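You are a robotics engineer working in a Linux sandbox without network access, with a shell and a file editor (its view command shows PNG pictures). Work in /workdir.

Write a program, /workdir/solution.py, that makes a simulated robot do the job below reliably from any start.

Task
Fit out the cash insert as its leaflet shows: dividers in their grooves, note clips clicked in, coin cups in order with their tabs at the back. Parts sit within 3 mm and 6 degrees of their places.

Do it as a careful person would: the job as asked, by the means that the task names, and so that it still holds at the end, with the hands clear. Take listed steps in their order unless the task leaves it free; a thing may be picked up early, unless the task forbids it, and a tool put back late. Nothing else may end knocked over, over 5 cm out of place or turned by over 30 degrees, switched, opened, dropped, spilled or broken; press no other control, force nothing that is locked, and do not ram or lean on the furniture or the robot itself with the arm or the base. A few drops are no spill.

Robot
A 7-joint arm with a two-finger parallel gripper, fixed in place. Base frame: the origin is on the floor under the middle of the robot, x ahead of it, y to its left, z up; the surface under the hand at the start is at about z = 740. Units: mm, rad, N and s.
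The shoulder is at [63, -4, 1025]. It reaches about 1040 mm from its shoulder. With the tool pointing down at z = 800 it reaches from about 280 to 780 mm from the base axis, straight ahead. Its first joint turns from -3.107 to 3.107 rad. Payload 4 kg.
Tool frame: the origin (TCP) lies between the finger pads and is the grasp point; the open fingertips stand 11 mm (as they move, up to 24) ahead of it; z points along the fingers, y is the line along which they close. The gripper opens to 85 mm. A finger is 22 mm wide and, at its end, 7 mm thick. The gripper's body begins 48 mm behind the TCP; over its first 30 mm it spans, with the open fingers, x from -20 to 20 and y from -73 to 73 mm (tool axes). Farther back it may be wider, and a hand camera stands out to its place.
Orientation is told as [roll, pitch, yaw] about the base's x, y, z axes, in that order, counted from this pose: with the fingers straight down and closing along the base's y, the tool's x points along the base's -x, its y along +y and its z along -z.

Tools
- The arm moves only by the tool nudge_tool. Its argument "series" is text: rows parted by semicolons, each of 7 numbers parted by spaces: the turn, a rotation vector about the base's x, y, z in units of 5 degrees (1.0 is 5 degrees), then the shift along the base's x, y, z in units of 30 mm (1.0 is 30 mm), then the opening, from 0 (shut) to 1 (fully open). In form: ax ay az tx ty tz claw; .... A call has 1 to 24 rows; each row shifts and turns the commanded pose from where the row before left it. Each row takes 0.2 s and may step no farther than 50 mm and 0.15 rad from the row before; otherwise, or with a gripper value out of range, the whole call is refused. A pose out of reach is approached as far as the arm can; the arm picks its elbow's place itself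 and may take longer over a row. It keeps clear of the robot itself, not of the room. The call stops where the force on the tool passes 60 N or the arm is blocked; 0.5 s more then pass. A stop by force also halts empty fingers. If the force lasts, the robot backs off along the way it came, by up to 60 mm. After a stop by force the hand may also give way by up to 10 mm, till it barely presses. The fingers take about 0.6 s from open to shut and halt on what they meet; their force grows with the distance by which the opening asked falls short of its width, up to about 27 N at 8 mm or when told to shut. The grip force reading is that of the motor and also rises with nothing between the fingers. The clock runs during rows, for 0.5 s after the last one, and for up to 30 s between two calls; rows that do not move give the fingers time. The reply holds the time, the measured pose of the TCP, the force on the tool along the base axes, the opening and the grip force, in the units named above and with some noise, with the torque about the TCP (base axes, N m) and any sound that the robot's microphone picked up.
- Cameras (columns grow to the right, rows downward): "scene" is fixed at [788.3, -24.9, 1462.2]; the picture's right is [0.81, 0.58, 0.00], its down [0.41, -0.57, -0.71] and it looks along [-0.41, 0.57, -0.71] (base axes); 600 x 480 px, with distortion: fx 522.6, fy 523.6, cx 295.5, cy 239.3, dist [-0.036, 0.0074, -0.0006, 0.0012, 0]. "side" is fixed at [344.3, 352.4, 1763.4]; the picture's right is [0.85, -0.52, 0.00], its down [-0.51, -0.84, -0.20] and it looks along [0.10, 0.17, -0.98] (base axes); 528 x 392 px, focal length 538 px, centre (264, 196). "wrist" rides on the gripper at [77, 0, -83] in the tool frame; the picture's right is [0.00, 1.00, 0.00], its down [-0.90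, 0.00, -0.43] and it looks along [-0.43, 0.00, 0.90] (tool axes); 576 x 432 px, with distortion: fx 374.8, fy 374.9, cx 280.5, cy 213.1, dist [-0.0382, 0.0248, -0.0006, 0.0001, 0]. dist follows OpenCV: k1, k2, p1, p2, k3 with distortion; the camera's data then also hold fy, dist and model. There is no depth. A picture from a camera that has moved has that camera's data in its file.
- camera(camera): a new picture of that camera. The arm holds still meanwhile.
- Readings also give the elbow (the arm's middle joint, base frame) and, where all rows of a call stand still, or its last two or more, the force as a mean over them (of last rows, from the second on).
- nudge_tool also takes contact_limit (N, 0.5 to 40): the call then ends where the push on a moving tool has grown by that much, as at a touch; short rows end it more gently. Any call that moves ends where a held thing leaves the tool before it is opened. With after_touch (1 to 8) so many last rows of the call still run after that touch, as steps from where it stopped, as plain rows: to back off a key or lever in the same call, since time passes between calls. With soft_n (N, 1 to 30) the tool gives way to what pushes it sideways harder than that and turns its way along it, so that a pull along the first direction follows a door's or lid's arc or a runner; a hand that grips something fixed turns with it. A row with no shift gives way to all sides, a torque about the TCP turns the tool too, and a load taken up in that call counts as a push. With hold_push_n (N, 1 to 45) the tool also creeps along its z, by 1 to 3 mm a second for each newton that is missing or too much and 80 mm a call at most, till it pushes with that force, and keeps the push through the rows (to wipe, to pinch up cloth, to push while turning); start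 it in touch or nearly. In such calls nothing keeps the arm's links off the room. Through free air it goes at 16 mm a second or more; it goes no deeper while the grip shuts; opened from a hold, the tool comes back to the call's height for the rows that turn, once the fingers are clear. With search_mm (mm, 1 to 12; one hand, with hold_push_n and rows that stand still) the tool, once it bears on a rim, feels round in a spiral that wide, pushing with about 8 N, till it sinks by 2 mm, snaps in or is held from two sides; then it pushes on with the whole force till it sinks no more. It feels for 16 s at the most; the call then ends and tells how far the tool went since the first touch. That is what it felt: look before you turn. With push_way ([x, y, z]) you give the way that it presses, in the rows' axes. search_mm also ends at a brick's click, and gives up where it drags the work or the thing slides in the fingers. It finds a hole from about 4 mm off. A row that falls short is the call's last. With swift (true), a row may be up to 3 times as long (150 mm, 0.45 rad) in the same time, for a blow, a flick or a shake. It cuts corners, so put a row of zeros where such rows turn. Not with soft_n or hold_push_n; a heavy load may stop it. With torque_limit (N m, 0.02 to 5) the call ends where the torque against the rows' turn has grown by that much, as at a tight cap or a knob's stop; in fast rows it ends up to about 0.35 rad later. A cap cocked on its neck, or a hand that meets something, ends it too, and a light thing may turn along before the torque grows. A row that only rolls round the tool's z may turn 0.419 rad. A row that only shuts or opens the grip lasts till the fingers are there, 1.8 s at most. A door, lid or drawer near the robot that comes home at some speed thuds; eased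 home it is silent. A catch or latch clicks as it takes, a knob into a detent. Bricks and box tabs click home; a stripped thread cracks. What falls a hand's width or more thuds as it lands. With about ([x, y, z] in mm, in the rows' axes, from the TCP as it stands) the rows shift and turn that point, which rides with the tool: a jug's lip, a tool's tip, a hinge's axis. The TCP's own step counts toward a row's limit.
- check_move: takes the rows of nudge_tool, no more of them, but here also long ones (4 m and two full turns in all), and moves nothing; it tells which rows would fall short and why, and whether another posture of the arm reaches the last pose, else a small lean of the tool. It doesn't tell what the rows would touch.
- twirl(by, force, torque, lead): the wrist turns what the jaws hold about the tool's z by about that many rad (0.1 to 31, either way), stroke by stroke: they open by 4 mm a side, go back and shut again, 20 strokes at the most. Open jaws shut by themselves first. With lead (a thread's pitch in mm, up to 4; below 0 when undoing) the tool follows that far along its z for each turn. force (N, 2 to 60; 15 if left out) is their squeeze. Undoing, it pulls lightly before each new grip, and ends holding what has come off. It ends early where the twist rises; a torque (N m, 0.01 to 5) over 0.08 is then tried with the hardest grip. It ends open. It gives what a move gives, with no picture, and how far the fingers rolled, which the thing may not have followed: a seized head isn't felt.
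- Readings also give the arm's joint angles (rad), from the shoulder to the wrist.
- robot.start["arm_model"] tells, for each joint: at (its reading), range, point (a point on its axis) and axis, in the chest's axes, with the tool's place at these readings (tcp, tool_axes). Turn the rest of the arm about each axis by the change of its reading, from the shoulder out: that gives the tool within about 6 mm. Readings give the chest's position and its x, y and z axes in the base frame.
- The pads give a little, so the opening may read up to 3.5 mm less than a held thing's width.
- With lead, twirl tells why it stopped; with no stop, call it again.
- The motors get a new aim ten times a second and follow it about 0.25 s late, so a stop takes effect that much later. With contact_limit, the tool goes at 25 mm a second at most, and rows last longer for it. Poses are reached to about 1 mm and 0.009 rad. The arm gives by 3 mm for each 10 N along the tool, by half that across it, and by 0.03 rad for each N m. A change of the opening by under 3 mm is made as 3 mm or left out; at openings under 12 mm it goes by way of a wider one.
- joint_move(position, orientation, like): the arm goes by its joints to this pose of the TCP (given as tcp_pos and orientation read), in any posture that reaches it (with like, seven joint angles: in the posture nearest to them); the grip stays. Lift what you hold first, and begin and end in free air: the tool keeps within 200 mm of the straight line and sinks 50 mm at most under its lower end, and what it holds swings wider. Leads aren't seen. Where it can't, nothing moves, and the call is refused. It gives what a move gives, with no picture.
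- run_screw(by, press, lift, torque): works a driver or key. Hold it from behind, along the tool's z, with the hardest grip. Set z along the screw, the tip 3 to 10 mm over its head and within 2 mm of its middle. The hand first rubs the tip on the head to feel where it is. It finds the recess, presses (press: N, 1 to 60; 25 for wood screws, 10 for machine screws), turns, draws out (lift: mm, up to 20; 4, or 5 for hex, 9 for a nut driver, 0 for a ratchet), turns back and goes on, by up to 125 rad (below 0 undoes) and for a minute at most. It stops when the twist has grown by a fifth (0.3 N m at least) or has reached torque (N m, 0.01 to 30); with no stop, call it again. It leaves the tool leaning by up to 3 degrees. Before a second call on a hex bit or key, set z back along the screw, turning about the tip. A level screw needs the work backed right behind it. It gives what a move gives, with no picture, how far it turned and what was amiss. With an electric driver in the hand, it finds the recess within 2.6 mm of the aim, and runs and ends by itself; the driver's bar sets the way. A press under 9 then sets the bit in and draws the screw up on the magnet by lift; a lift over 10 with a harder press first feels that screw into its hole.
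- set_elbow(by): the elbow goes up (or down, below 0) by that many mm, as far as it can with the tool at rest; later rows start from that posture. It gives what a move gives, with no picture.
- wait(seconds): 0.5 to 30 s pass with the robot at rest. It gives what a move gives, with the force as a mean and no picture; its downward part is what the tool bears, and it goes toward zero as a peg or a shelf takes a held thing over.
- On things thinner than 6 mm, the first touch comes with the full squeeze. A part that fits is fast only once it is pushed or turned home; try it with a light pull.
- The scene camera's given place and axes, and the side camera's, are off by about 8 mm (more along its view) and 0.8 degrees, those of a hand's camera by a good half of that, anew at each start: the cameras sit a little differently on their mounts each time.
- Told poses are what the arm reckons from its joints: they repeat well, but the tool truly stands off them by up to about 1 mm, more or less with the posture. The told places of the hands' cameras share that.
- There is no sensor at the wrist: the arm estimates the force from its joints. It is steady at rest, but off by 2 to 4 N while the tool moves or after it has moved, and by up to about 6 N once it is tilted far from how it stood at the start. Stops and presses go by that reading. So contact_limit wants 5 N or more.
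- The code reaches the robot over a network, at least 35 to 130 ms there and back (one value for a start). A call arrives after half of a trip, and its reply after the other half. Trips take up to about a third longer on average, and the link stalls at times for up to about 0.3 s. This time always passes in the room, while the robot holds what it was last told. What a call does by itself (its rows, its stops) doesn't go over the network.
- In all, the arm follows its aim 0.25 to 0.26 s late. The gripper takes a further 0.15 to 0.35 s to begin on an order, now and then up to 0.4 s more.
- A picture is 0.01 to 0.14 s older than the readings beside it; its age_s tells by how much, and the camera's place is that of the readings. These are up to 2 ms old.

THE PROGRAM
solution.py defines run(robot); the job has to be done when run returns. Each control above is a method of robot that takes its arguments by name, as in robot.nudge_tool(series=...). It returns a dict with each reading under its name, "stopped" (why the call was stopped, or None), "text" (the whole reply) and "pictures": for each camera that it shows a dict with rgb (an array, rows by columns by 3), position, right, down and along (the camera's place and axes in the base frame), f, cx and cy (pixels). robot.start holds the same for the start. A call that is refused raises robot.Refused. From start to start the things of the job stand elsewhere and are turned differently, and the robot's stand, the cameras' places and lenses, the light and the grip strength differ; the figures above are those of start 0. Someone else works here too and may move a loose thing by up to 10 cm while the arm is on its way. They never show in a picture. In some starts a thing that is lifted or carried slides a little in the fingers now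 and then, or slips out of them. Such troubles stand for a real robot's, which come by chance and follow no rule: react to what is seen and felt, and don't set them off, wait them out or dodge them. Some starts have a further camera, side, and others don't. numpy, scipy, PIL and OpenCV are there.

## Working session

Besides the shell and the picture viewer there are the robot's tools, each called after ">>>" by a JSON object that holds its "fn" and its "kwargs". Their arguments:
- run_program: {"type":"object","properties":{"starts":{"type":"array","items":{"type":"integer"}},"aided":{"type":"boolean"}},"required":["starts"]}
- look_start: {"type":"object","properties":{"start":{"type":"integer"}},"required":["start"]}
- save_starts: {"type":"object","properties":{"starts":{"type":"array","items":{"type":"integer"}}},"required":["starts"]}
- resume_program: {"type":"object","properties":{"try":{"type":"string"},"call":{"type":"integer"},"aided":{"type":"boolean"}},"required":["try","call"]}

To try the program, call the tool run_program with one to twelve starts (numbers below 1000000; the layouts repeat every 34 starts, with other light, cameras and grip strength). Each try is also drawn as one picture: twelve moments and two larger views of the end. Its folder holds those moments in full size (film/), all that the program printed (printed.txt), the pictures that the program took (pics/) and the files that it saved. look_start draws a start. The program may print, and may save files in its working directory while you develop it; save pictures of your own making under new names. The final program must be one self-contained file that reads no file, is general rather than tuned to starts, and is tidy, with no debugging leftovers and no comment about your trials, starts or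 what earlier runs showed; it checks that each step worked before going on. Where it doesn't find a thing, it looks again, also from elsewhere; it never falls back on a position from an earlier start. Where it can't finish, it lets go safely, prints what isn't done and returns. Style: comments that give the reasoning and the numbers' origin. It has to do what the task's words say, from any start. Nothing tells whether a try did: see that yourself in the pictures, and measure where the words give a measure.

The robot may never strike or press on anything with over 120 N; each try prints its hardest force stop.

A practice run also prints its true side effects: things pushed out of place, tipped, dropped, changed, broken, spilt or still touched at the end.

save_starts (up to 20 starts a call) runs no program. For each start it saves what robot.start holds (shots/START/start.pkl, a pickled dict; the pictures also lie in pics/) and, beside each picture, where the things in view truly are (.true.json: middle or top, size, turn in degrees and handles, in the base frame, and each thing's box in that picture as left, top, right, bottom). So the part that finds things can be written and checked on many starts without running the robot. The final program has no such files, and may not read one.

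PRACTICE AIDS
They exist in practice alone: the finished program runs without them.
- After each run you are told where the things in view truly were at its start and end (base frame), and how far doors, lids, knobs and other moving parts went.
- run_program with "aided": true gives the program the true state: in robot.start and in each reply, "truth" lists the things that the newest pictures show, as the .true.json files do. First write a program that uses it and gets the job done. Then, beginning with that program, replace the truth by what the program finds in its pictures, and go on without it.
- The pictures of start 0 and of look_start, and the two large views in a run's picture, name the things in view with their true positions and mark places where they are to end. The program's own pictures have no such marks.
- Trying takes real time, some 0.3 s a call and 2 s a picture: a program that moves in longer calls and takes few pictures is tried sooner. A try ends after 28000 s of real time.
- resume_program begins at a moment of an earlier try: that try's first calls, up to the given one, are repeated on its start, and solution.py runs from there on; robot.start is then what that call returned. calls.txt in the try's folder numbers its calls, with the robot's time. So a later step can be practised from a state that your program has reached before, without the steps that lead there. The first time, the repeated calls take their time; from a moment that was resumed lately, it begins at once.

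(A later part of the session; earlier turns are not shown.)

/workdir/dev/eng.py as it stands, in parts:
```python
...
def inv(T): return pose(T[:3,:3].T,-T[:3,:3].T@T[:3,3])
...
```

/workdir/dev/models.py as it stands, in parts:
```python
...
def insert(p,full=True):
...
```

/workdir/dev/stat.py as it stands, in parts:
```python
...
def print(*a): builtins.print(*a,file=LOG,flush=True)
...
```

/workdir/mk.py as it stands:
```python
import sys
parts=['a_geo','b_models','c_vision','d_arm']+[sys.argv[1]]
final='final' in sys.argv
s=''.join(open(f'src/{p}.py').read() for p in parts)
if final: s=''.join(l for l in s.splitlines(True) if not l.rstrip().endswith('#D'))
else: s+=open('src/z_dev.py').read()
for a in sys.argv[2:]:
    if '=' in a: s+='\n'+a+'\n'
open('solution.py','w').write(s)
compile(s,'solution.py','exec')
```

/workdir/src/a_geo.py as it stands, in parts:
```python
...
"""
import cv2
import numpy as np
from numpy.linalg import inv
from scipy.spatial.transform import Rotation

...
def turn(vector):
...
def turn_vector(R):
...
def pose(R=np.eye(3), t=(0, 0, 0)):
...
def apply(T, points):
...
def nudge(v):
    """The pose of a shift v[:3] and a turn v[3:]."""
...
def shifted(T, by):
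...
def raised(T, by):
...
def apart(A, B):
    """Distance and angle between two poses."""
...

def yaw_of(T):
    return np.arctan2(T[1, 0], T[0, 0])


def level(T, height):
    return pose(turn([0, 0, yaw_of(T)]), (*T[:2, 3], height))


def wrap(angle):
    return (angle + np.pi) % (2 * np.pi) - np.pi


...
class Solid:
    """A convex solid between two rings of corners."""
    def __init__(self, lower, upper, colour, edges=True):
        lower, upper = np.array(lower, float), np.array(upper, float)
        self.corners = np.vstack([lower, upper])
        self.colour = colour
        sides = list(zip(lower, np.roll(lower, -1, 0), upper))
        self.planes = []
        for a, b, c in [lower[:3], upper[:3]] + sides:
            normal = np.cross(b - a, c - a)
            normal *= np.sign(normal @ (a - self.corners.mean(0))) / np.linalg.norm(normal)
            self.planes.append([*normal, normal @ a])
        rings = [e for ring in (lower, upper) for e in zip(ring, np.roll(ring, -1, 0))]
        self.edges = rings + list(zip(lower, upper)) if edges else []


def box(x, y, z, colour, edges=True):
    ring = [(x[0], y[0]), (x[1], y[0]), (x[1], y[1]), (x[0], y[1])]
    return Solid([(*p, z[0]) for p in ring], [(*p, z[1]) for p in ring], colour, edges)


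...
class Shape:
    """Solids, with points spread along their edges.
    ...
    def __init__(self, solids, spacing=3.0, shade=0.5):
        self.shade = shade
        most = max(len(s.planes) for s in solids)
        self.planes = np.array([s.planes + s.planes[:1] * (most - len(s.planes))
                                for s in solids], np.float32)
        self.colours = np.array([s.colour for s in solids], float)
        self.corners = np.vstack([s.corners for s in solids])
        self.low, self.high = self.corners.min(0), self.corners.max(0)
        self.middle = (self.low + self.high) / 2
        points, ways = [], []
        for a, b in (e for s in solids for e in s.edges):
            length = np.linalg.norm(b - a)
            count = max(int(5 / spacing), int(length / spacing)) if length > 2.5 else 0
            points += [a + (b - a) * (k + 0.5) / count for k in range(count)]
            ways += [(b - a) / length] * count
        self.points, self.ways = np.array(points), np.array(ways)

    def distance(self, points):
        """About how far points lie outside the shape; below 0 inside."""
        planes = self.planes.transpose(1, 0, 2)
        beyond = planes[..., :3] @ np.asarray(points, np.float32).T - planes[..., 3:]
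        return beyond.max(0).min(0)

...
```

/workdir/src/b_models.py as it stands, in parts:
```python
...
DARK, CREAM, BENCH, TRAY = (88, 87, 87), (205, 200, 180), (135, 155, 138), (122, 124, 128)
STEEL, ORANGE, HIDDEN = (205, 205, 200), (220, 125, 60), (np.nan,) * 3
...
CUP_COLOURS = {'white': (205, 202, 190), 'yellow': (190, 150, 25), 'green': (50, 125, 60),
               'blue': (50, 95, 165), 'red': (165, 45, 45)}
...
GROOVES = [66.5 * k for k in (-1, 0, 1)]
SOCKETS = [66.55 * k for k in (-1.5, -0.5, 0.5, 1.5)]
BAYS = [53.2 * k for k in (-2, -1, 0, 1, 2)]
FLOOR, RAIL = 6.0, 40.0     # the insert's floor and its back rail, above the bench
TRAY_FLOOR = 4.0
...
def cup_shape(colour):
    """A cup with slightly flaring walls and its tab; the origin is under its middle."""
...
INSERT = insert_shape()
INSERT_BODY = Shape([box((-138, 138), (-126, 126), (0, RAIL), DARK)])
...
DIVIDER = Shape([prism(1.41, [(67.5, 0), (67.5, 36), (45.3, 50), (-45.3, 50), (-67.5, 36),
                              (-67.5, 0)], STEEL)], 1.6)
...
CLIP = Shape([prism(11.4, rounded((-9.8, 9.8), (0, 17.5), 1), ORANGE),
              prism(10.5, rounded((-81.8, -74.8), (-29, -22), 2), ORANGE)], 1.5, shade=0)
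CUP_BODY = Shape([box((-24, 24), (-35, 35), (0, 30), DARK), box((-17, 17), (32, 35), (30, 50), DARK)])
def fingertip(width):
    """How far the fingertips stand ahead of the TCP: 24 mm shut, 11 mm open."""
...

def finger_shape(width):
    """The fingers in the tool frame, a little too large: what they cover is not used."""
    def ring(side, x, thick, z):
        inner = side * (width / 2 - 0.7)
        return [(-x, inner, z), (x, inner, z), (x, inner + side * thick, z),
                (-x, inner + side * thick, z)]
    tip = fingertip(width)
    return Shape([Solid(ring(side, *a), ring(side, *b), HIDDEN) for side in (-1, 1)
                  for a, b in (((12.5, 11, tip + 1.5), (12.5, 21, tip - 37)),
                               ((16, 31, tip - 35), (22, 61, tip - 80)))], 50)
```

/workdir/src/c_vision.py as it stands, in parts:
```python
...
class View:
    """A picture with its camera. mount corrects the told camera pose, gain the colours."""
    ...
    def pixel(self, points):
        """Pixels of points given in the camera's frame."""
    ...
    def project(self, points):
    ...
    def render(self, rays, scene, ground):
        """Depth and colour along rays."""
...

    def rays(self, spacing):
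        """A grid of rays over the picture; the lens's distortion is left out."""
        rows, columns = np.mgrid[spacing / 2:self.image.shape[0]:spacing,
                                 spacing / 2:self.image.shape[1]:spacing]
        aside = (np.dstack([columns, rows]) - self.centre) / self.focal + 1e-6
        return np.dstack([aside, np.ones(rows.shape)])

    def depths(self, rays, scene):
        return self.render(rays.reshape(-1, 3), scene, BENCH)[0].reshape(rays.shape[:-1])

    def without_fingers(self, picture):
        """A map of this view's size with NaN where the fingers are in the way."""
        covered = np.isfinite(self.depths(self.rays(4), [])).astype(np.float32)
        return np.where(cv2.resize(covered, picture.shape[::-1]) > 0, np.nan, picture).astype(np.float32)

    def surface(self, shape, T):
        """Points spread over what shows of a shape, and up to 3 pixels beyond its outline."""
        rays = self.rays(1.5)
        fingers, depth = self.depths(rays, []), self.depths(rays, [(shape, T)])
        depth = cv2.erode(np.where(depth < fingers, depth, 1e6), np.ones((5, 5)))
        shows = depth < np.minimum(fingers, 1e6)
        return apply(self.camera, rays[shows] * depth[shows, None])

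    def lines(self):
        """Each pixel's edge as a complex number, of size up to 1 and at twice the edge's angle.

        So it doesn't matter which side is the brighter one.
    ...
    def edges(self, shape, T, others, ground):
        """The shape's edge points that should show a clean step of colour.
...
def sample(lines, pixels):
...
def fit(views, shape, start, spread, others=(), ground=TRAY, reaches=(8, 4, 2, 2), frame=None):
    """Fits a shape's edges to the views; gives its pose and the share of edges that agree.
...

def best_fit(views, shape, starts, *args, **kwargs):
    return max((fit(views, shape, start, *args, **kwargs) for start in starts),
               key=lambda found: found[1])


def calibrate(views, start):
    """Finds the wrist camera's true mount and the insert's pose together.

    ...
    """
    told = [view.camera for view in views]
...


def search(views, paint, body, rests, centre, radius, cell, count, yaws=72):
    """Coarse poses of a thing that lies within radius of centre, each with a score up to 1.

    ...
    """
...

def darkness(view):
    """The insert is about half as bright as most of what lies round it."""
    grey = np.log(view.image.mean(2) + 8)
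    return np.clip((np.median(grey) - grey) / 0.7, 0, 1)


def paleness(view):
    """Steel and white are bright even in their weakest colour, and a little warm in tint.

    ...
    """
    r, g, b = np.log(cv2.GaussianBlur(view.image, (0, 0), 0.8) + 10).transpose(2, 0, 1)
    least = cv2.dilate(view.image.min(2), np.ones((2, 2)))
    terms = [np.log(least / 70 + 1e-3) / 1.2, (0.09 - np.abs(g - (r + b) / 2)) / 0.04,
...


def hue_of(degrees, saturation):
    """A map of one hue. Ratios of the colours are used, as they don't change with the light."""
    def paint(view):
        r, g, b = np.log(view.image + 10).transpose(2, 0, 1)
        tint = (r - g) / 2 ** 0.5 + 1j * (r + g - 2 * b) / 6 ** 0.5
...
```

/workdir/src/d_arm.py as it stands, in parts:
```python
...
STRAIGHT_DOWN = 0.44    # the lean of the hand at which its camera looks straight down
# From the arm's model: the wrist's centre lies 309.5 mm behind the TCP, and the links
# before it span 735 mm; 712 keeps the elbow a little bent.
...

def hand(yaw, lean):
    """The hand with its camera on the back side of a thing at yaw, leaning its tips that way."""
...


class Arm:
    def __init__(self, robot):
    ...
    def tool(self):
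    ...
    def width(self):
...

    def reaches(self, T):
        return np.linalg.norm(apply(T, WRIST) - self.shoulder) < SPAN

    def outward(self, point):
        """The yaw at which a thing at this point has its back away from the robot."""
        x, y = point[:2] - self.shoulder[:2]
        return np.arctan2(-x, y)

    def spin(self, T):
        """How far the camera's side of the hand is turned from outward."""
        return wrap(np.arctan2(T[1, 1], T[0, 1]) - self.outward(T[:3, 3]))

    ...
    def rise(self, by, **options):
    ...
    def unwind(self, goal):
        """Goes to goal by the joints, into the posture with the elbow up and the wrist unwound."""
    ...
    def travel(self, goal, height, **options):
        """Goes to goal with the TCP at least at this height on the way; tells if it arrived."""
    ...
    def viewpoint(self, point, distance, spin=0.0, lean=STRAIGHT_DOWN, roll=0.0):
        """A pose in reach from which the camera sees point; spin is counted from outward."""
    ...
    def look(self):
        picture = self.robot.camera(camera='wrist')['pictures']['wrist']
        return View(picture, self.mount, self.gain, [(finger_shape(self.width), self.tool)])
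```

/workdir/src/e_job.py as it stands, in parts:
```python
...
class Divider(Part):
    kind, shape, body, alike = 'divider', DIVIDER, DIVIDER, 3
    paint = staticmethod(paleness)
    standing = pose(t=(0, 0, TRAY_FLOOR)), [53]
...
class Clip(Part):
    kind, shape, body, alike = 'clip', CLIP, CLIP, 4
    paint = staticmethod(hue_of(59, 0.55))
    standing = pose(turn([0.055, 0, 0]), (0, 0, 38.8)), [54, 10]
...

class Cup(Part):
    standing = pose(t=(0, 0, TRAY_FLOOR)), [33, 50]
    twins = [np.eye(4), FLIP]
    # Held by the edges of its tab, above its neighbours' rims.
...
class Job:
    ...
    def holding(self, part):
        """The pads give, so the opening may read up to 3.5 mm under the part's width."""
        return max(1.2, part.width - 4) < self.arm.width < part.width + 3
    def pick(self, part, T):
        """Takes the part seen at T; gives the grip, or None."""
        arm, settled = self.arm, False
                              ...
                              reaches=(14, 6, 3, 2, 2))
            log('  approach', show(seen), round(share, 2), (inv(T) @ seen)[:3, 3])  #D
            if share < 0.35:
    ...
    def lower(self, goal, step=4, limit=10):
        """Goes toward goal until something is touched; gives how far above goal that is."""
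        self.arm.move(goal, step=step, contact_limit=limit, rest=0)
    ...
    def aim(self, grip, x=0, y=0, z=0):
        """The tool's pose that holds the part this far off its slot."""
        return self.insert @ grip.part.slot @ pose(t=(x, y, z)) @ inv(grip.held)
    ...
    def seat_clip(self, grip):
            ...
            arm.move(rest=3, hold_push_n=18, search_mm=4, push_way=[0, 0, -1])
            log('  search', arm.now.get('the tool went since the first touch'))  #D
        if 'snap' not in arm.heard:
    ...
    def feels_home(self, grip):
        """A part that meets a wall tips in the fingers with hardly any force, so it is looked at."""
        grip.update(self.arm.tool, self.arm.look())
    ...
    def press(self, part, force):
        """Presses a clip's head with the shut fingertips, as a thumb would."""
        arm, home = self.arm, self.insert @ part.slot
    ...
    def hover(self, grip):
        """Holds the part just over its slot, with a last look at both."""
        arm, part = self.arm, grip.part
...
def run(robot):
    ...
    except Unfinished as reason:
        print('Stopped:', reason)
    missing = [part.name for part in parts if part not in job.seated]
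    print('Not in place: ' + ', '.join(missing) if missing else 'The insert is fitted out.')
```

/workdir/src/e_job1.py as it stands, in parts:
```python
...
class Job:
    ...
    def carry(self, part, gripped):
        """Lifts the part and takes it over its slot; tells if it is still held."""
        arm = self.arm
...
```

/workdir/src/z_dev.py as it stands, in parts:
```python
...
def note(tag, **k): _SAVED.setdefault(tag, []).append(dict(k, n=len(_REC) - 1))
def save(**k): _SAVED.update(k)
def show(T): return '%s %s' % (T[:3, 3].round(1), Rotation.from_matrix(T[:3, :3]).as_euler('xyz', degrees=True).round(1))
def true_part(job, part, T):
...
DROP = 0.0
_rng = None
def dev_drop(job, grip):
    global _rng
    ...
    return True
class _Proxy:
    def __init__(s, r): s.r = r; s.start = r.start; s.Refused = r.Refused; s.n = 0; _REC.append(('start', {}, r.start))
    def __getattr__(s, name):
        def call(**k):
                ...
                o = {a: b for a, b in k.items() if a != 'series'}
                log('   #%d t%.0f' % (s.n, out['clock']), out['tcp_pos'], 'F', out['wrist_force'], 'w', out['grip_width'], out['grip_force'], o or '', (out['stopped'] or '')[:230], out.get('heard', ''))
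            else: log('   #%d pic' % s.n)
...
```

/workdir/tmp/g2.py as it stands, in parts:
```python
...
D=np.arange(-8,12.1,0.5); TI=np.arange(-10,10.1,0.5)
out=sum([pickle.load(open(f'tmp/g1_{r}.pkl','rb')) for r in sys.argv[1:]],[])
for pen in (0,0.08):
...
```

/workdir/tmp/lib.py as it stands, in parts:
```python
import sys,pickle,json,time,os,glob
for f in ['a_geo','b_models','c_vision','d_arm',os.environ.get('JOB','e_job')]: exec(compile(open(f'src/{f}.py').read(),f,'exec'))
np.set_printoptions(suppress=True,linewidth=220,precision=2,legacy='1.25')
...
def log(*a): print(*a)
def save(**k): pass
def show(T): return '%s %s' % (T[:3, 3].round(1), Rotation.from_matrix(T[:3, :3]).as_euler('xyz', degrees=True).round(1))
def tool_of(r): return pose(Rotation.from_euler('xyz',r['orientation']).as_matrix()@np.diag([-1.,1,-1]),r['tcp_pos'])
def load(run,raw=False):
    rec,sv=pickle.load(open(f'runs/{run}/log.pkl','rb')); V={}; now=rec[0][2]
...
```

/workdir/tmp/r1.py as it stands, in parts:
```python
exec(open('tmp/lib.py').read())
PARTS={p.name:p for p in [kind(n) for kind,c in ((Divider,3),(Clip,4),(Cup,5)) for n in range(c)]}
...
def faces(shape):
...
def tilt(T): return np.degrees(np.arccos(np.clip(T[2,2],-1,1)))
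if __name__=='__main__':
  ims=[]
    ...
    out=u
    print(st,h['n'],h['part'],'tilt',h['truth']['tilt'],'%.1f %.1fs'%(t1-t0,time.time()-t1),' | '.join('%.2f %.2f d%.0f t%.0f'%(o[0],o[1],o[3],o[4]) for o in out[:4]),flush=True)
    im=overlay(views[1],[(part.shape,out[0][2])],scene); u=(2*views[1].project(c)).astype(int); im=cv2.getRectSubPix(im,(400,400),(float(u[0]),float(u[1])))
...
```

View /workdir/tmp/a.png

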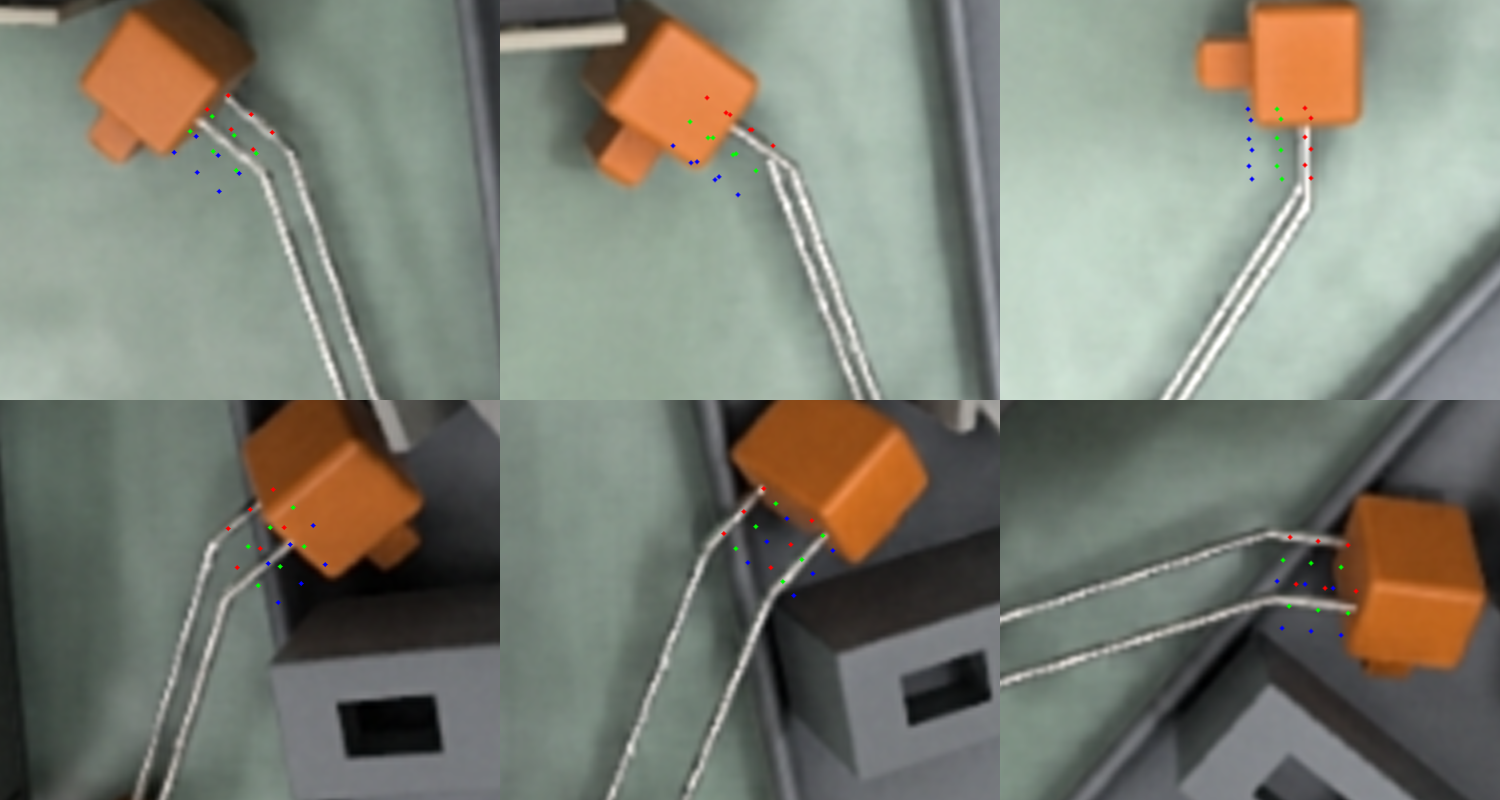

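```bash
cd /workdir && cp -r src src_v1 && rm src/e_job0.py src/e_job1.py src/e_find.txt && python3 - <<'E'
def sub(f,old,new,count=1):
    s=open(f).read(); assert s.count(old)>=1,(f,old); open(f,'w').write(s.replace(old,new) if count==0 else s.replace(old,new,count))
def cut(f,a,b,new):
    s=open(f).read(); i=s.index(a); j=s.index(b,i) if b else len(s); open(f,'w').write(s[:i]+new+s[j:])
g='src/a_geo.py'
sub(g,"import cv2\nimport numpy as np\nfrom numpy.linalg import inv\n","from collections import namedtuple\n\nimport cv2\nimport numpy as np\nfrom numpy.linalg import inv\nfrom scipy.ndimage import gaussian_filter\n")
sub(g,'''def yaw_of(T):
    return np.arctan2(T[1, 0], T[0, 0])


def level(T, height):
    return pose(turn([0, 0, yaw_of(T)]), (*T[:2, 3], height))
''','''def level(T, height):
    return pose(turn([0, 0, np.arctan2(T[1, 0], T[0, 0])]), (*T[:2, 3], height))


def unit(vectors):
    return vectors / np.linalg.norm(vectors, axis=-1, keepdims=True)
''')
sub(g,'''        self.edges = rings + list(zip(lower, upper)) if edges else []
''','''        self.edges = rings + list(zip(lower, upper)) if edges else []

    def faces_at(self, point):
        """The normals of the two faces that meet at a point of an edge."""
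        planes = np.array(self.planes)
        return planes[np.argsort(np.abs(planes @ [*point, -1]))[:2], :3]
''')
cut(g,"        points, ways = [], []\n","    def distance(",'''        points, ways, faces = [], [], []
        for solid in solids:
            for a, b in solid.edges:
                length = np.linalg.norm(b - a)
                count = max(int(5 / spacing), int(length / spacing)) if length > 2.5 else 0
                points += [a + (b - a) * (k + 0.5) / count for k in range(count)]
                ways += [(b - a) / length] * count
                faces += [solid.faces_at((a + b) / 2)] * count
        self.points, self.ways, self.faces = np.array(points), np.array(ways), np.array(faces)

''')
m='src/b_models.py'
cut(m,"def finger_shape(",None,'''def fingers(gap, *rings):
    """Both fingers in the tool frame, between cross-sections of half width, thickness and z."""
    def ring(side, x, thick, z):
        inner, outer = side * gap / 2, side * (gap / 2 + thick)
        return [(-x, inner, z), (x, inner, z), (x, outer, z), (-x, outer, z)]
    return [Solid(*[ring(side, *sizes) for sizes in rings], HIDDEN) for side in (-1, 1)]


def finger_mask(width):
    """The fingers, a little too large: what they cover in a picture is not used."""
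    tip = fingertip(width)
    return Shape(fingers(width - 1.4, (12.5, 11, tip + 1.5), (12.5, 21, tip - 37))
                 + fingers(width - 1.4, (16, 31, tip - 35), (22, 61, tip - 80)), 50)


def hand_points(width, opening):
    """Points on the outline of the hand and its camera, as it closes from opening on width.

    The 2 mm next to the part are left out, and the last 3 mm of the tips, which may touch.
    """
    tip, stroke = fingertip(width), (opening - width) / 2 - 2
    pads = fingers(width + 4, (11, 7 + stroke, tip - 3), (11, 12.5 + stroke, tip - 37))
    rest = fingers(opening, (16, 24, tip - 37), (20, 31, -48)) + [
        box((-20, 20), (-50, 50), (-78, -48), HIDDEN), box((-45, 45), (-45, 45), (-160, -78), HIDDEN),
        box((55, 97), (-45, 45), (-110, -75), HIDDEN)]
    return np.vstack([Shape(pads, 2.5).points, Shape(rest, 6).points])
''')
v='src/c_vision.py'
cut(v,"    def rays(self, spacing):","    def surface(",'''    def rays(self, spacing):
        """A grid of rays over the picture."""
        rows, columns = np.mgrid[spacing / 2:self.image.shape[0]:spacing,
                                 spacing / 2:self.image.shape[1]:spacing]
        pixels = np.dstack([columns, rows]) - 0.5
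        rays = np.dstack([(pixels - self.centre) / self.focal + 1e-6, np.ones(rows.shape)])
        rays[..., :2] += (pixels - self.pixel(rays)) / self.focal
        return rays

    def depths(self, rays, scene):
        return self.render(rays.reshape(-1, 3), scene, BENCH)[0].reshape(rays.shape[:-1])

    def unexplained(self, paint, scene):
        """A map by paint, with NaN on the fingers and on known things of that paint.

        Also gives how far each pixel sees before it meets a known thing.
        """
        rays = self.rays(3)
        depth, colour = self.render(rays.reshape(-1, 3), scene, BENCH)
        colour = colour.reshape(rays.shape).astype(np.float32)
        alike = cv2.dilate(np.float32(paint(np.nan_to_num(colour)) > 0.25), np.ones((3, 3)))
        known, depth = (cv2.resize(small, self.image.shape[1::-1], interpolation=cv2.INTER_NEAREST)
                        for small in (alike + np.isnan(colour[..., 0]), depth.reshape(alike.shape)))
        return np.float32(np.where(known > 0, np.nan, paint(self.image))), np.float32(depth)

''')
cut(v,"def search(views","def darkness(",'''def search(views, maps, body, rest, heights, centre, radius, cell, count, yaws=72):
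    """Coarse poses of a thing that stands within radius of centre, each with a score up to 1.

    The maps tell from 0 to 1 how much each pixel of a view looks like the thing. Laid onto
    level planes at the given heights, the least of all maps is high only where the thing can be.
    Its cross-sections are slid over these at each yaw: inside should be high, a ring round it low.
    """
    def grid(half):
        line = np.arange(-half, half + 1) * float(cell)
        return np.stack(np.meshgrid(line, line, [0.0]), -1)[:, :, 0]

    ground = grid(int(radius / cell)) + centre
    patch = grid(int(np.linalg.norm(body.corners, axis=1).max() / cell) + 6)
    planes = [np.nan_to_num(np.fmin.reduce(
        [cv2.remap(picture, np.float32(view.project(ground + (0, 0, z))), None, cv2.INTER_LINEAR,
                   borderValue=np.nan) for view, picture in zip(views, maps)]), nan=0.2)
              for z in heights]
    poses = [pose(turn([0, 0, 2 * np.pi * k / yaws])) @ rest for k in range(yaws)]
    best, which = np.full(ground.shape[:2], -np.inf), np.zeros(ground.shape[:2], int)
    for k, T in enumerate(poses):
        outside = [body.distance(apply(inv(T), patch.reshape(-1, 3) + (0, 0, z))) > cell / 2
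                   for z in heights]
        away = np.array([cv2.distanceTransform(np.uint8(o).reshape(patch.shape[:2]), cv2.DIST_L2, 3)
                         for o in outside])
        inside, ring = away == 0, (away > 1.5) & (away < 5)
        kernels = np.float32(inside / inside.sum() - ring / ring.sum())
        score = sum(cv2.filter2D(plane, -1, kernel, borderType=cv2.BORDER_REPLICATE)
                    for plane, kernel in zip(planes, kernels))
        which[score > best] = k
        best = np.maximum(best, score)
    found = []
    while len(found) < count and best.max() > 0.06:
        i = np.unravel_index(best.argmax(), best.shape)
        T = shifted(poses[which[i]], ground[i])
        found.append((T, best[i]))
        # Peaks near this one, or along its length, belong to the same thing.
        offset = (ground - ground[i]) @ T[:3, :3]
        best[(np.abs(offset) < np.maximum(10 * cell, (body.high - body.low) / 3)).all(2)] = -np.inf
    return found


class Tumble:
    """Looks for a thing that may lie in any way, by the contrast across its outline.

    Each view's map is drawn out along its rays through a block of cells; lengths are in cells.
    """

    CELL, SIZE = 2.0, (140, 140, 60)

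    def __init__(self, views, paint, body, scene, centre):
        self.corner = centre - self.CELL * np.array([self.SIZE[0] / 2, self.SIZE[1] / 2, 4])
        self.blocks = np.array([self.block(view, paint, scene) for view in views])
        self.cameras = [(view.camera[:3, 3] - self.corner) / self.CELL for view in views]
        some = np.linspace(0, len(body.points) - 1, 150).astype(int)
        self.middle, self.faces = body.middle, body.faces[some]
        self.points = (body.points[some] - body.middle) / self.CELL

    def block(self, view, paint, scene):
        Q = apply(inv(view.camera), self.corner + self.CELL * np.indices(self.SIZE).reshape(3, -1).T)
        at = np.float32(view.pixel(Q)).reshape(self.SIZE[0], -1, 2)
        value, depth = (cv2.remap(picture, at, None, cv2.INTER_NEAREST, borderValue=np.nan).ravel()
                        for picture in view.unexplained(paint, scene))
        # Faces in shade count in full. What can't be seen counts a little, as it may be the thing.
        seen = (Q[:, 2] < depth + 2) & np.isfinite(value)
        return np.float32(np.where(seen, np.minimum(2.5 * value, 1), 0.3)).reshape(self.SIZE)

    def score(self, blocks, gap, R, t):
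        """The mean contrast, gap inside and outside the outline, for many poses."""
        out = gap * unit(self.faces.sum(1))
        at = np.float32(R) @ np.float32([self.points - out, self.points + out]).reshape(-1, 3).T
        at = np.int32(at + np.float32(t[..., None] + 0.5)).transpose(1, 0, 2)
        cells = np.ravel_multi_index(at, self.SIZE, mode='clip').reshape(len(t), 2, -1)
        total = 0
        for block, camera in zip(blocks, self.cameras):
            look = np.einsum('nij,ni->nj', R, camera - t)
            outline = (look @ self.faces[:, 0].T) * (look @ self.faces[:, 1].T) < 0
            inside, outside = block.ravel()[cells].transpose(1, 0, 2)
            total += ((inside - outside) * outline).sum(1) / outline.sum(1)
        return total / len(blocks)

    def poses(self, count, throws=30000):
        """Throws the thing at random onto the cells that all views agree on; the best throws
        are then improved by ever smaller random steps. Gives unlike poses with their scores."""
        rng = np.random.default_rng(0)
        chance = np.float64(self.blocks.min(0).ravel()) ** 8 + 1e-12
        cells = np.unravel_index(rng.choice(chance.size, throws, p=chance / chance.sum()), self.SIZE)
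        R = Rotation.random(throws, rng).as_matrix()
        within = rng.choice(self.points, throws) * rng.random((throws, 1)) ** 0.3
        t = np.transpose(cells) - np.einsum('nij,nj->ni', R, within)
        radius = np.linalg.norm(self.points, axis=1).mean()
        for blur, keep in ((2.5, 1500), (1.4, 500), (0.7, 200)):
            blocks = gaussian_filter(self.blocks, (0, blur, blur, blur))
            scores = self.score(blocks, 1.2 * blur, R, t)
            best = np.argsort(-scores)[:keep]
            R, t, scores = R[best], t[best], scores[best]
            for _ in range(100):
                step = blur * rng.normal(size=(keep, 6)) * rng.random((keep, 1))
                R_new, t_new = R @ turn(step[:, 3:] * 2 / radius), t + step[:, :3]
                new = self.score(blocks, 1.2 * blur, R_new, t_new)
                up = new > scores
                R[up], t[up], scores[up] = R_new[up], t_new[up], new[up]
        found = []
        for i in np.argsort(-scores):
            T = pose(R[i], self.corner + self.CELL * t[i])
            if all(np.greater(apart(T, other), (10, 0.3)).any() for other, _ in found):
                found.append((T, scores[i]))
        return [(T @ pose(t=-self.middle), score) for T, score in found[:count]]


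''')
sub(v,"def darkness(view):","def darkness(image):"); sub(v,"np.log(view.image.mean(2) + 8)","np.log(image.mean(2) + 8)")
sub(v,"def paleness(view):","def paleness(image):"); sub(v,"cv2.GaussianBlur(view.image, (0, 0), 0.8)","cv2.GaussianBlur(image, (0, 0), 0.8)"); sub(v,"cv2.dilate(view.image.min(2)","cv2.dilate(image.min(2)")
sub(v,"    def paint(view):\n        r, g, b = np.log(view.image + 10)","    def paint(image):\n        r, g, b = np.log(image + 10)")
a='src/d_arm.py'
sub(a,"finger_shape","finger_mask")
cut(a,"# From the arm's model:","def hand(",'''# From the arm's model: the wrist's centre lies 309.5 mm behind the TCP.
WRIST, UPPER_ARM, FOREARM = (0, 0, -309.5), 420, 315


''')
cut(a,"    def reaches(self, T):","    def outward(",'''    def reaches(self, T):
        """Whether the arm gets there with its elbow up, and no joint close to its limit."""
        span = apply(T, WRIST) - self.shoulder
        length, way = np.linalg.norm(span), unit(span)
        if not 290 < length < 712:
            return False
        along = (length ** 2 + UPPER_ARM ** 2 - FOREARM ** 2) / (2 * length)
        elbow = along * way + np.sqrt(UPPER_ARM ** 2 - along ** 2) * unit((0, 0, 1) - way[2] * way)
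        return (span - elbow) @ T[:3, 2] > FOREARM * np.cos(1.9) and abs(self.spin(T)) < 2.6

''')
sub('tmp/lib.py',"finger_shape","finger_mask",0)
E
grep -n "yaw_of" src/*.py; python3 - <<'E'
import pickle,numpy as np
s=pickle.load(open('/workdir/shots/0/start.pkl','rb')); m=s['arm_model']
for k in m: print(k,np.round(m[k],2).tolist() if not isinstance(m[k],str) else m[k])
E
```

```text
at [0.66, 0.23, -0.13, 1.61, 0.03, 1.3, 2.35]
range [[-3.05, 3.05], [-2.2, 2.2], [-3.05, 3.05], [0.03, 2.53], [-3.05, 3.05], [-2.04, 2.04], [-3.05, 3.05]]
point [[60.0, 0.0, -128.4], [63.3, -4.3, 0.0], [105.5, 20.4, 204.7], [139.3, 54.6, 409.6], [275.7, 202.3, 354.4], [347.2, 275.2, 326.2], [347.0, 275.5, 158.8]]
axis [[0.0, 0.0, 1.0], [-0.61, 0.79, 0.0], [-0.18, -0.14, -0.97], [-0.71, 0.71, 0.03], [-0.68, -0.69, 0.27], [-0.71, 0.7, 0.0], [0.0, -0.0, 1.0]]Traceback (most recent call last):
  File "<stdin>", line 3, in <module>
    return _wrapfunc(a, 'round', decimals=decimals, out=out)
    return _wrapit(obj, method, *args, **kwds)
    result = getattr(arr, method)(*args, **kwds)
numpy._core._exceptions._UFuncOutputCastingError: Cannot cast ufunc 'multiply' output from dtype('float64') to dtype('bool') with casting rule 'same_kind'
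```

```bash
cd /workdir && cat > src/e_parts.py <<'E'


# ---------------------------------------------------------------- the parts

FLIP = pose(turn([0, 0, np.pi]))
X, Y, Z = np.eye(3)


class Pinch:
    """A way to hold a part: the fingers come from the side of up and close along across.

    They cover the point at, where the part is width wide, and their tips reach depth past it.
    """

    def __init__(self, at, depth, width, opening, across=X, up=Z):
        self.frame = pose(np.transpose([across, np.cross(up, across), up]), at)
        self.depth, self.width, self.opening = depth, width, opening
        self.hand = hand_points(width, opening)

    def grasp(self, lean, side):
        """The tool's pose on the part, with the camera behind it (side 0) or before it (pi)."""
        R = hand(side, lean)
        # A leaning finger, 22 mm wide, reaches lower with one corner of its tip.
        tips = (0, np.cos(side) * self.depth * np.tan(lean), 11 * abs(np.sin(lean)) - self.depth)
        return self.frame @ pose(R, tips - R[:, 2] * fingertip(self.width))


class Part:
    """One part and its slot, which is its pose in the insert's frame when it is home.

    standing is its pose over the bench in its tray, with the heights at which it shows best.
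    The first pinch is the usual one; the others are for a part that has fallen. If none of
    them takes it home at once, it is put at one of its stages and taken anew from there.
    """

    alike = 1               # how many parts look the same
    twins = [np.eye(4)]     # turns that a coarse search can't tell apart
    symmetries = [np.eye(4)]
    stages = []

    def middle(self, T):
        return apply(T, self.shape.middle)


def on_end(wall, facing):
    """A divider stands on its end 3.5 mm from a side wall of the insert and leans on it."""
    R = turn([0, 0.1 * wall, 0]) @ np.transpose([facing * X, Z, -facing * Y])
    return pose(R, (wall * 128.2, 30, FLOOR) - R @ (0, -67.5, 25))


class Divider(Part):
    kind, shape, body, alike = 'divider', DIVIDER, DIVIDER, 3
    paint = staticmethod(paleness)
    standing = pose(t=(0, 0, TRAY_FLOOR)), [53]
    symmetries = [np.eye(4), FLIP]
    # By its faces, and deep, so that it has far to go before it slides out.
    # One that lies flat can only be taken by its long edges; then it is stood on its end.
    pinches = [Pinch((0, 0, 28), 20, 3, 20), Pinch((0, 0, 22), 20, 3, 20, up=-Z)] + [
        Pinch((0, y, 25), depth, 50, 62, Z, up)
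        for depth in (8, 2) for y in (0, -18, 18) for up in (X, -X)]
    stages = [on_end(wall, facing) for wall in (-1, 1) for facing in (-1, 1)]
    hover = 85          # clear of the rail however far it has slid

    def __init__(self, number):
        self.name, self.slot = f'divider {number + 1}', pose(t=(GROOVES[number], 31.4, FLOOR))


class Clip(Part):
    kind, shape, body, alike = 'clip', CLIP, CLIP, 4
    paint = staticmethod(hue_of(59, 0.55))
    standing = pose(turn([0.055, 0, 0]), (0, 0, 38.8)), [54, 10]
    # By the sides of its head: in the tray the heads stand only 16 mm apart.
    # Else by the head's front and back, above the wires, which leave it at a height of 9 mm.
    pinches = [Pinch((0, 0, 9), 6, 24, 28), Pinch((0, 0, 14), 3, 20, 28, Y)]
    hover = 18          # its peg, 8 mm long, is then 10 mm over the rail

    def __init__(self, number):
        self.name, self.slot = f'note clip {number + 1}', pose(t=(SOCKETS[number], 113.2, RAIL))


class Cup(Part):
    standing = pose(t=(0, 0, TRAY_FLOOR)), [33, 50]
    twins = [np.eye(4), FLIP]
    # By the edges of its tab, above its neighbours' rims; else round its body.
    pinches = [Pinch((0, 32.5, 38), 6, 34, 43)] + [
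        Pinch((0, 0, 15 + 9 * up), 6, width, width + 11, across, up * Z)
        for up in (1, -1) for width, across in ((72, Y), (49, X))]
    hover = 42
    HUES = {'yellow': (79, 1.0), 'green': (165, 0.35), 'blue': (-113, 0.42), 'red': (33, 0.68)}

    def __init__(self, number):
        colour = list(CUP_COLOURS)[number]
        self.name = self.kind = f'{colour} coin cup'
        self.slot = pose(t=(BAYS[number], -81.4, FLOOR))
        # Held round its body, it is let go a little over its bay; upside down, first on its side.
        self.stages = [raised(self.slot, by) for by in (8, 14, 20)] + [
            self.slot @ pose(turn([0, side * np.pi / 2, 0]), (-25 * side, 0, 25 + by))
            for by in (8, 20) for side in (-1, 1)]
        self.shape = cup_shape(CUP_COLOURS[colour])
        # Inside, the white cup is no brighter than the tray; only its rim stands out.
        self.paint, self.body = ((hue_of(*self.HUES[colour]), CUP_BODY) if colour in self.HUES
                                 else (paleness, self.shape))

    outline = CUP_BODY


# A part at the pose start is taken with this pinch and grasp, and brought to slot.
Move = namedtuple('Move', 'start pinch grasp slot')


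class Grip:
    """A part in the fingers on its way to slot; held is its pose in the tool frame.

    A part that slides goes down and tips about the line along which the fingers close. Its
    edges are noted in a picture taken at the grasp, and looked for again in later ones.
    """

    DROPS, TIPS = np.arange(-8, 12.1, 0.5), np.radians(np.arange(-25, 25.1, 0.5))

    def __init__(self, part, move, held, tool, view):
        self.part, self.pinch, self.slot = part, move.pinch, move.slot
        self.held = self.first = held
        pads = (0, 0, fingertip(self.pinch.width) - self.pinch.depth / 2)
        self.pivot = pose((held @ self.pinch.frame)[:3, :3], pads)
        points = view.surface(part.shape, tool @ held)
        lines = sample(view.lines(), view.project(points))
        keep = np.argsort(-np.abs(lines))[:1500]
        self.points, self.lines = apply(inv(tool @ held), points[keep]), lines[keep]

    def slid(self, drop, tip):
        return self.pivot @ nudge([0, 0, -drop, tip, 0, 0]) @ inv(self.pivot) @ self.first

    def update(self, tool, view):
        if self.pinch.width < 5:
            return      # of a divider held by its faces only the edge shows; its slide is felt
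        lines, down = view.lines(), -self.DROPS[:, None, None] * (tool @ self.pivot)[:3, 2]
        tipped = [apply(tool @ self.slid(0, tip), self.points) for tip in self.TIPS]
        scores = np.real([sample(lines, view.project(points + down)) @ self.lines.conj()
                          for points in tipped]) / np.sum(np.abs(self.lines) ** 2)
        # Shadows move too, so a slide has to fit clearly better than none.
        scores += 0.08 * np.exp(-(self.DROPS / 4) ** 2 - (self.TIPS[:, None] / 0.07) ** 2)
        i, j = np.unravel_index(scores.argmax(), scores.shape)
        self.held = self.slid(self.DROPS[j], self.TIPS[i])
        log('  in hand', self.DROPS[j], round(np.degrees(self.TIPS[i]), 1), round(scores.max(), 2), round(scores[50, 16], 2), true_part(None, self.part, tool @ self.held))  #D
E
cat > src/f_world.py <<'E'


# ---------------------------------------------------------------- what is where

class Unfinished(Exception):
    """The job can't go on."""


class World:
    """Finds the insert and the parts with the wrist camera, and keeps track of them."""

    def __init__(self, arm, parts):
        self.arm, self.parts = arm, parts
        self.bench = 740.0      # the stated height; the calibration makes it exact
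        self.insert = None
        self.seated = []        # parts that are home
        self.waiting = []       # (part, pose) of parts that were seen in their trays

    def home(self, part):
        return self.insert @ part.slot

    def fixed(self, but=None):
        """The insert and what is already in it."""
        return [(INSERT, self.insert)] + [(part.shape, self.home(part))
                                          for part in self.seated if part is not but]

    def known(self):
        return self.fixed() + [(part.shape, T) for part, T in self.waiting]

    def look_from(self, goal):
        self.arm.travel(goal, self.bench + 150)
        return self.arm.look()

    def look_round(self, point, distance):
        """Two pictures of a place, from its left and its right, for its depth.

        Both look at a slant, inward or, for far places, outward: so a cup's tab stands out.
        """
        lean = 0.1 if np.linalg.norm(point[:2] - self.arm.shoulder[:2]) < 640 else 0.75
        self.arm.opening = 85
        return [self.look_from(self.arm.viewpoint(point, distance, 0, lean, roll))
                for roll in (0.3, -0.3)]

    def spot_insert(self, view, centre, radius, cell, count):
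        """The likeliest poses of the insert in one picture, each with its share of edges."""
        found = search([view], [view.unexplained(darkness, [])[0]], INSERT_BODY, np.eye(4), [20],
                       np.r_[centre[:2], self.bench], radius, cell, count)
        # Its outline is nearly square: only its inner walls tell which side is the back.
        quarters = [pose(turn([0, 0, k * np.pi / 2])) for k in range(4)]
        return [best_fit([view], INSERT, T @ quarters, (30, 30, 10, 0.01, 0.01, 0.2),
                         ground=BENCH, reaches=(14, 8, 4, 2, 2)) for T, _ in found]

    def likely_places(self):
        """Where the fixed cameras see something like the insert; then all round the hand."""
        start = self.arm.robot.start
        hand_at = np.array(start['tcp_pos'])
        guesses = [guess for name, picture in start['pictures'].items() if name != 'wrist'
                   for guess in self.spot_insert(View(picture), hand_at, 700, 8, 4)]
        places = [T[:2, 3] for T, _ in sorted(guesses, key=lambda guess: -guess[1])
                  if 350 < np.linalg.norm(T[:2, 3]) < 850][:3]
        places += [550 * unit((turn([0, 0, angle]) @ hand_at)[:2]) for angle in (0, 0.5, -0.5, 1, -1)]
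        return [np.r_[place, self.bench] for place in places]

    def find_insert(self):
        """Finds the insert, and with it the wrist camera's mount and colour balance."""
        arm, places = self.arm, self.likely_places()
        if arm.now['joint angles'][1] < 0:
            # With the shoulder turned over, the third joint would run into its limit.
            arm.unwind(arm.viewpoint(places[0], 450))
        for place in places:
            view = self.look_from(arm.viewpoint(place, 450))
            T, share = surest(self.spot_insert(view, place, 300, 5, 2))
            log('spot', place, round(share, 2))  #D
            if share < 0.5:
                continue
            T = level(T, self.bench)
            views = [view] + [self.look_from(arm.viewpoint(apply(T, INSERT.middle), 300, spin, 0.1))
                              for spin in (1.2, -1.2)]
            mount, T = calibrate(views, T)
            shares = [fit([view], INSERT, T, [1e-4] * 6, ground=BENCH, reaches=[2])[1]
                      for view in views]
            log('calib', mount[:3, 3], np.degrees(turn_vector(mount[:3, :3])), show(T), np.array(shares))  #D
            if min(shares) > 0.6:
                rail = apply(T, [[(x, y, RAIL) for x in range(-130, 130, 3) for y in (104, 122)]])
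                seen = [cv2.remap(view.image, np.float32(view.project(rail)), None, cv2.INTER_LINEAR,
                                  borderMode=cv2.BORDER_REPLICATE)[0] for view in views]
                arm.mount, arm.gain = mount, DARK / np.median(np.vstack(seen), axis=0)
                self.insert, self.bench = T, T[2, 3]
                save(mount=arm.mount, gain=arm.gain, insert=self.insert)  #D
                return
        raise Unfinished('the insert was not found')

    def follow_insert(self, views, others=()):
        """Keeps the insert's pose up to date; tells if it is still about where it was."""
        T, share = fit(views, INSERT, self.insert, (3, 3, 0.3, 1e-3, 1e-3, 0.015),
                       self.fixed()[1:] + list(others), BENCH, (10, 4, 2, 2))
        log('  insert', round(share, 2), (inv(self.insert) @ T)[:3, 3])  #D
        if share > 0.35:
            self.insert = T
        return share > 0.35

    def refind_insert(self):
        """Looks at the whole insert again, which someone may have moved."""
        place = self.insert[:3, 3]
        for roll in (0, 0.2, -0.2):
            view = self.look_from(self.arm.viewpoint(place, 430, roll=roll))
            near = fit([view], INSERT, self.insert, (10, 10, 0.3, 1e-3, 1e-3, 0.05),
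                       self.fixed()[1:], BENCH, (14, 8, 4, 2, 2))
            T, share = surest([near] + self.spot_insert(view, place, 250, 5, 2))
            log('  REFIND', round(near[1], 2), round(share, 2), show(inv(self.insert) @ T))  #D
            if share > 0.4:
                self.insert = level(T, self.bench)
                self.follow_insert([view])
                return
        raise Unfinished('the insert was lost from sight')

    def beside_insert(self, by, beyond=0):
        """A place on the bench, by to the right of the insert as the robot sees it."""
        place = self.insert[:3, 3]
        return place + turn([0, 0, self.arm.outward(place)]) @ (by, beyond, 0)

    def survey(self):
        """Looks for waiting parts on both sides of the insert, at each place in two pictures."""
        self.arm.opening = 85
        views = [self.look_from(self.arm.viewpoint(self.beside_insert(by), 430))
                 for by in (-350, -170, 170, 350)]
        kinds = {part.kind: part for part in self.parts if part not in self.seated}
        self.waiting = [(part, T) for part in kinds.values()
                        for T in self.sight(part, views, self.insert[:3, 3], 560)]
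        log('SURVEY' if self.seated else 'survey', [part.kind[:3] for part, T in self.waiting])  #D

    def sight(self, part, views, centre, radius):
        """Poses of parts of this kind that stand as in their tray, the surest first."""
        found = []
        maps = [view.unexplained(part.paint, self.fixed())[0] for view in views]
        for T, score in search(views, maps, part.body, *part.standing, np.r_[centre[:2], self.bench],
                               radius, 2, 2 * part.alike + 3):
            T, share = best_fit(views, part.shape, T @ part.twins, (4, 6, 0.1, 1e-3, 1e-3, 0.06),
                                self.fixed())
            log('  sight', part.kind, show(T), round(score, 2), round(share, 2))  #D
            if share > 0.35:
                found.append((share + score, T))
        poses = []
        for _, T in sorted(found, key=lambda item: -item[0]):
            if all(apart(T, other)[0] > 25 for other in poses):
                poses.append(T)
        return poses[:part.alike]

    def trace(self, part, place):
        """The pose of a part that lies near place in whatever way, or None."""
        place = np.r_[place[:2], self.bench]
        views = self.look_round(place + 20 * Z, 280)
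        views.append(self.look_from(self.arm.viewpoint(place + 20 * Z, 280, 0.9, 0.2)))
        note('trace', part=part.name, place=place, fixed=[p.name for p in self.seated], insert=self.insert, waiting=[(p.name, T) for p, T in self.waiting])  #D
        return lying_pose(views, part, self.known(), place)

    def find(self, part):
        """The pose of a loose part of this kind, or None."""
        for again in (False, True):
            if again:
                self.survey()
            for other, T in self.waiting:
                if other.kind == part.kind:
                    self.waiting = [item for item in self.waiting if item[1] is not T]
                    place = part.middle(T)
                    found = self.sight(part, self.look_round(place, 260), place, 150)
                    if found:
                        return min(found, key=lambda F: apart(F, T)[0])
                    log('NOT SEEN')  #D
        # None stands in its tray, so the bench is searched closely, piece by piece.
        log('SWEEP')  #D
        for by, beyond in ((by, beyond) for beyond in (60, -100) for by in (0, 200, -200, 380, -380)):
            T = self.trace(part, self.beside_insert(by, beyond))
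            if T is not None:
                return T
        return None

    def is_home(self, part, T):
        """Within the 3 mm and 6 degrees allowed. Heights are seen less well, but a part that
        isn't down lies higher by 8 mm at least."""
        x, y, z = part.middle(T) - part.middle(self.home(part))
        angle = min(apart(self.home(part), F)[1] for F in T @ part.symmetries)
        return np.hypot(x, y) < 3 and abs(z) < 5 and angle < 0.1

    def seen_home(self, part, views):
        T, share = fit(views, part.shape, self.home(part), (2, 2, 3, 0.05, 0.03, 0.03),
                       self.fixed(but=part), DARK)
        log('  home?', part.name, round(share, 2), show(inv(self.home(part)) @ T), true_part(self, part, T))  #D
        return share > 0.35 and self.is_home(part, T)

    def inspect(self, part):
        """Looks closely whether the part is in its slot."""
        views = self.look_round(part.middle(self.home(part)), 240)
        if not self.follow_insert(views, [(part.shape, self.home(part))]):
            self.refind_insert()
            views = self.look_round(part.middle(self.home(part)), 240)
        return self.seen_home(part, views)

    def inspect_all(self):
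        """Looks whether the seated parts are all still home; a doubtful one gets a close look."""
        views = self.look_round(apply(self.insert, INSERT.middle), 360)
        self.follow_insert(views)
        for part in [part for part in self.seated if not self.seen_home(part, views)]:
            self.seated.remove(part)
            if self.inspect(part):
                self.seated.append(part)


def lying_pose(views, part, scene, place):
    """Fits the part's edges from each pose whose outline suits the views; the best one, or None."""
    middle, rng = pose(t=part.shape.middle), np.random.default_rng(0)

    def attempt(T, score):
        T, share = fit(views, part.shape, T, (3, 3, 3, 0.1, 0.1, 0.1), scene, frame=T @ middle)
        # A cup's outline is much the same upside down; in doubt a part is taken to be upright.
        return share + score + 0.05 * T[2, 2], T, score

    tried = [attempt(*found) for found in Tumble(views, part.paint, part.outline, scene, place).poses(30)]
    for _ in range(2):
        # A fit may stick at the wrong side of a thin wall, so the best are shaken and fitted anew.
        for _, T, score in sorted(tried, key=lambda item: -item[0])[:8]:
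            shake = nudge(rng.normal(size=6) * (1.5, 1.5, 1.5, 0.06, 0.06, 0.06))
            tried.append(attempt(T @ middle @ shake @ inv(middle), score))
    merit, T, _ = max(tried, key=lambda item: item[0])
    log('TRACE', round(merit, 2), round(_, 2), show(T), true_part(None, part, T))  #D
    # Parts reach 0.9 to 1.4, other things of their colour about 0.7.
    return T if merit > 0.8 else None
E
cat > src/g_job.py <<'E'


# ---------------------------------------------------------------- the job

class Planner:
    """Chooses how a part is taken, and where to."""

    LEANS = [sign * lean for lean in np.arange(0.1, 0.96, 0.05) for sign in (1, -1)]

    def __init__(self, world):
        self.world, self.arm = world, world.arm
        self.failed = []        # poses of the tool at which a grasp came to nothing

    def effort(self, tool):
        """How awkward a pose of the tool is: tilted, turned round, or one that failed before."""
        tilt = np.arccos(-tool[2, 2])
        if tilt > 1 or not (self.arm.reaches(tool) and self.arm.reaches(raised(tool, 80))):
            return np.inf
        failures = sum(apart(tool, F)[0] < 12 and abs(tool[:3, 1] @ F[:3, 1]) > 0.9
                       and tool[:3, 2] @ F[:3, 2] > 0.98 for F in self.failed)
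        return tilt ** 2 + 0.1 * abs(self.arm.spin(tool)) + failures

    def room(self, points, scene):
        """How far points stay from the bench and the things of the scene."""
        return min(points[:, 2].min() - self.world.bench,
                   *(shape.distance(apply(inv(T), points)).min() for shape, T in scene))

    def best_move(self, part, T, slot):
        """The least awkward move from T to slot that leaves the hand room at both ends."""
        world, goal = self.world, self.world.insert @ slot
        options = []
        for rank, pinch in enumerate(part.pinches):
            for lean, side in product(self.LEANS, (0, np.pi)):
                G = pinch.grasp(lean, side)
                # The camera is best on the upper side of the hand, and behind the part.
                effort = 0.3 * rank + 0.1 * (lean < 0) + 0.03 * side + self.effort(goal @ G)
                options += [(effort + self.effort(start @ G), Move(start, pinch, G, slot))
                            for start in T @ part.symmetries if effort < np.inf]
        scene = [item for item in world.known() if apart(item[1], T)[0] > 25 or item[0] is INSERT]
        for effort, move in sorted(options, key=lambda option: option[0]):
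            points = apply(move.grasp, move.pinch.hand)
            if (effort < np.inf and part.shape.distance(points).min() > 0.5
                    and self.room(apply(move.start, points), scene) > 0.5
                    and self.room(apply(goal, points), world.known()) > 0.5):
                return move
        return None

    def plan(self, part, T, stops=2):
        """The first move of a way home with the fewest stops at stages, or None."""
        move = self.best_move(part, T, part.slot)
        for further, stage in product(range(stops), part.stages):
            if move is not None:
                break
            move = self.best_move(part, T, stage)
            if move is not None and self.plan(part, self.world.insert @ stage, further) is None:
                move = None
        return move


class Job:
    def __init__(self, robot, parts):
        self.arm = Arm(robot)
        self.world = World(self.arm, parts)
        self.planner = Planner(self.world)

    def holding(self, pinch):
        """The pads give, so the opening may read up to 3.5 mm under the part's width."""
        return max(1.2, pinch.width - 4) < self.arm.width < pinch.width + 3

    def approach(self, part, T):
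        """Goes over the part with open fingers and looks again; gives the move, or None."""
        arm, world = self.arm, self.world
        for _ in range(3):
            move = self.planner.plan(part, T)
            if move is None:
                log('NO PLAN')  #D
                return None
            T, over = move.start, withdrawn(move.start @ move.grasp, 45)
            log('  plan', part.pinches.index(move.pinch), 'home' if move.slot is part.slot else show(move.slot), 'tilts', np.arccos(-np.array([over[2, 2], (world.insert @ move.slot @ move.grasp)[2, 2]])))  #D
            height = world.bench + 150 if apart(arm.tool, over)[0] > 70 else 0
            if not arm.travel(over, height, opening=move.pinch.opening):
                self.planner.failed.append(T @ move.grasp)
                return None
            seen, share = fit([arm.look()], part.shape, T, (4, 4, 0.1, 2e-3, 2e-3, 0.04), world.fixed(),
                              reaches=(14, 6, 3, 2, 2), frame=pose(t=T[:3, 3]))
            log('  approach', show(seen), round(share, 2), (inv(T) @ seen)[:3, 3], true_part(None, part, seen))  #D
            if share < 0.35:
                self.planner.failed.append(T @ move.grasp)
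                return None
            # Two looks have to agree, as someone may be moving the part.
            distance, angle = apart(T, seen)
            if distance < 2.5 and angle < 0.08:
                return move._replace(start=seen)
            T = seen
        return None

    def pick(self, part, T):
        """Takes the part seen at T; gives the grip, or None."""
        arm, move = self.arm, self.approach(part, T)
        if move is None:
            return None
        goal = move.start @ move.grasp
        arm.move(withdrawn(goal, 35), rest=0)
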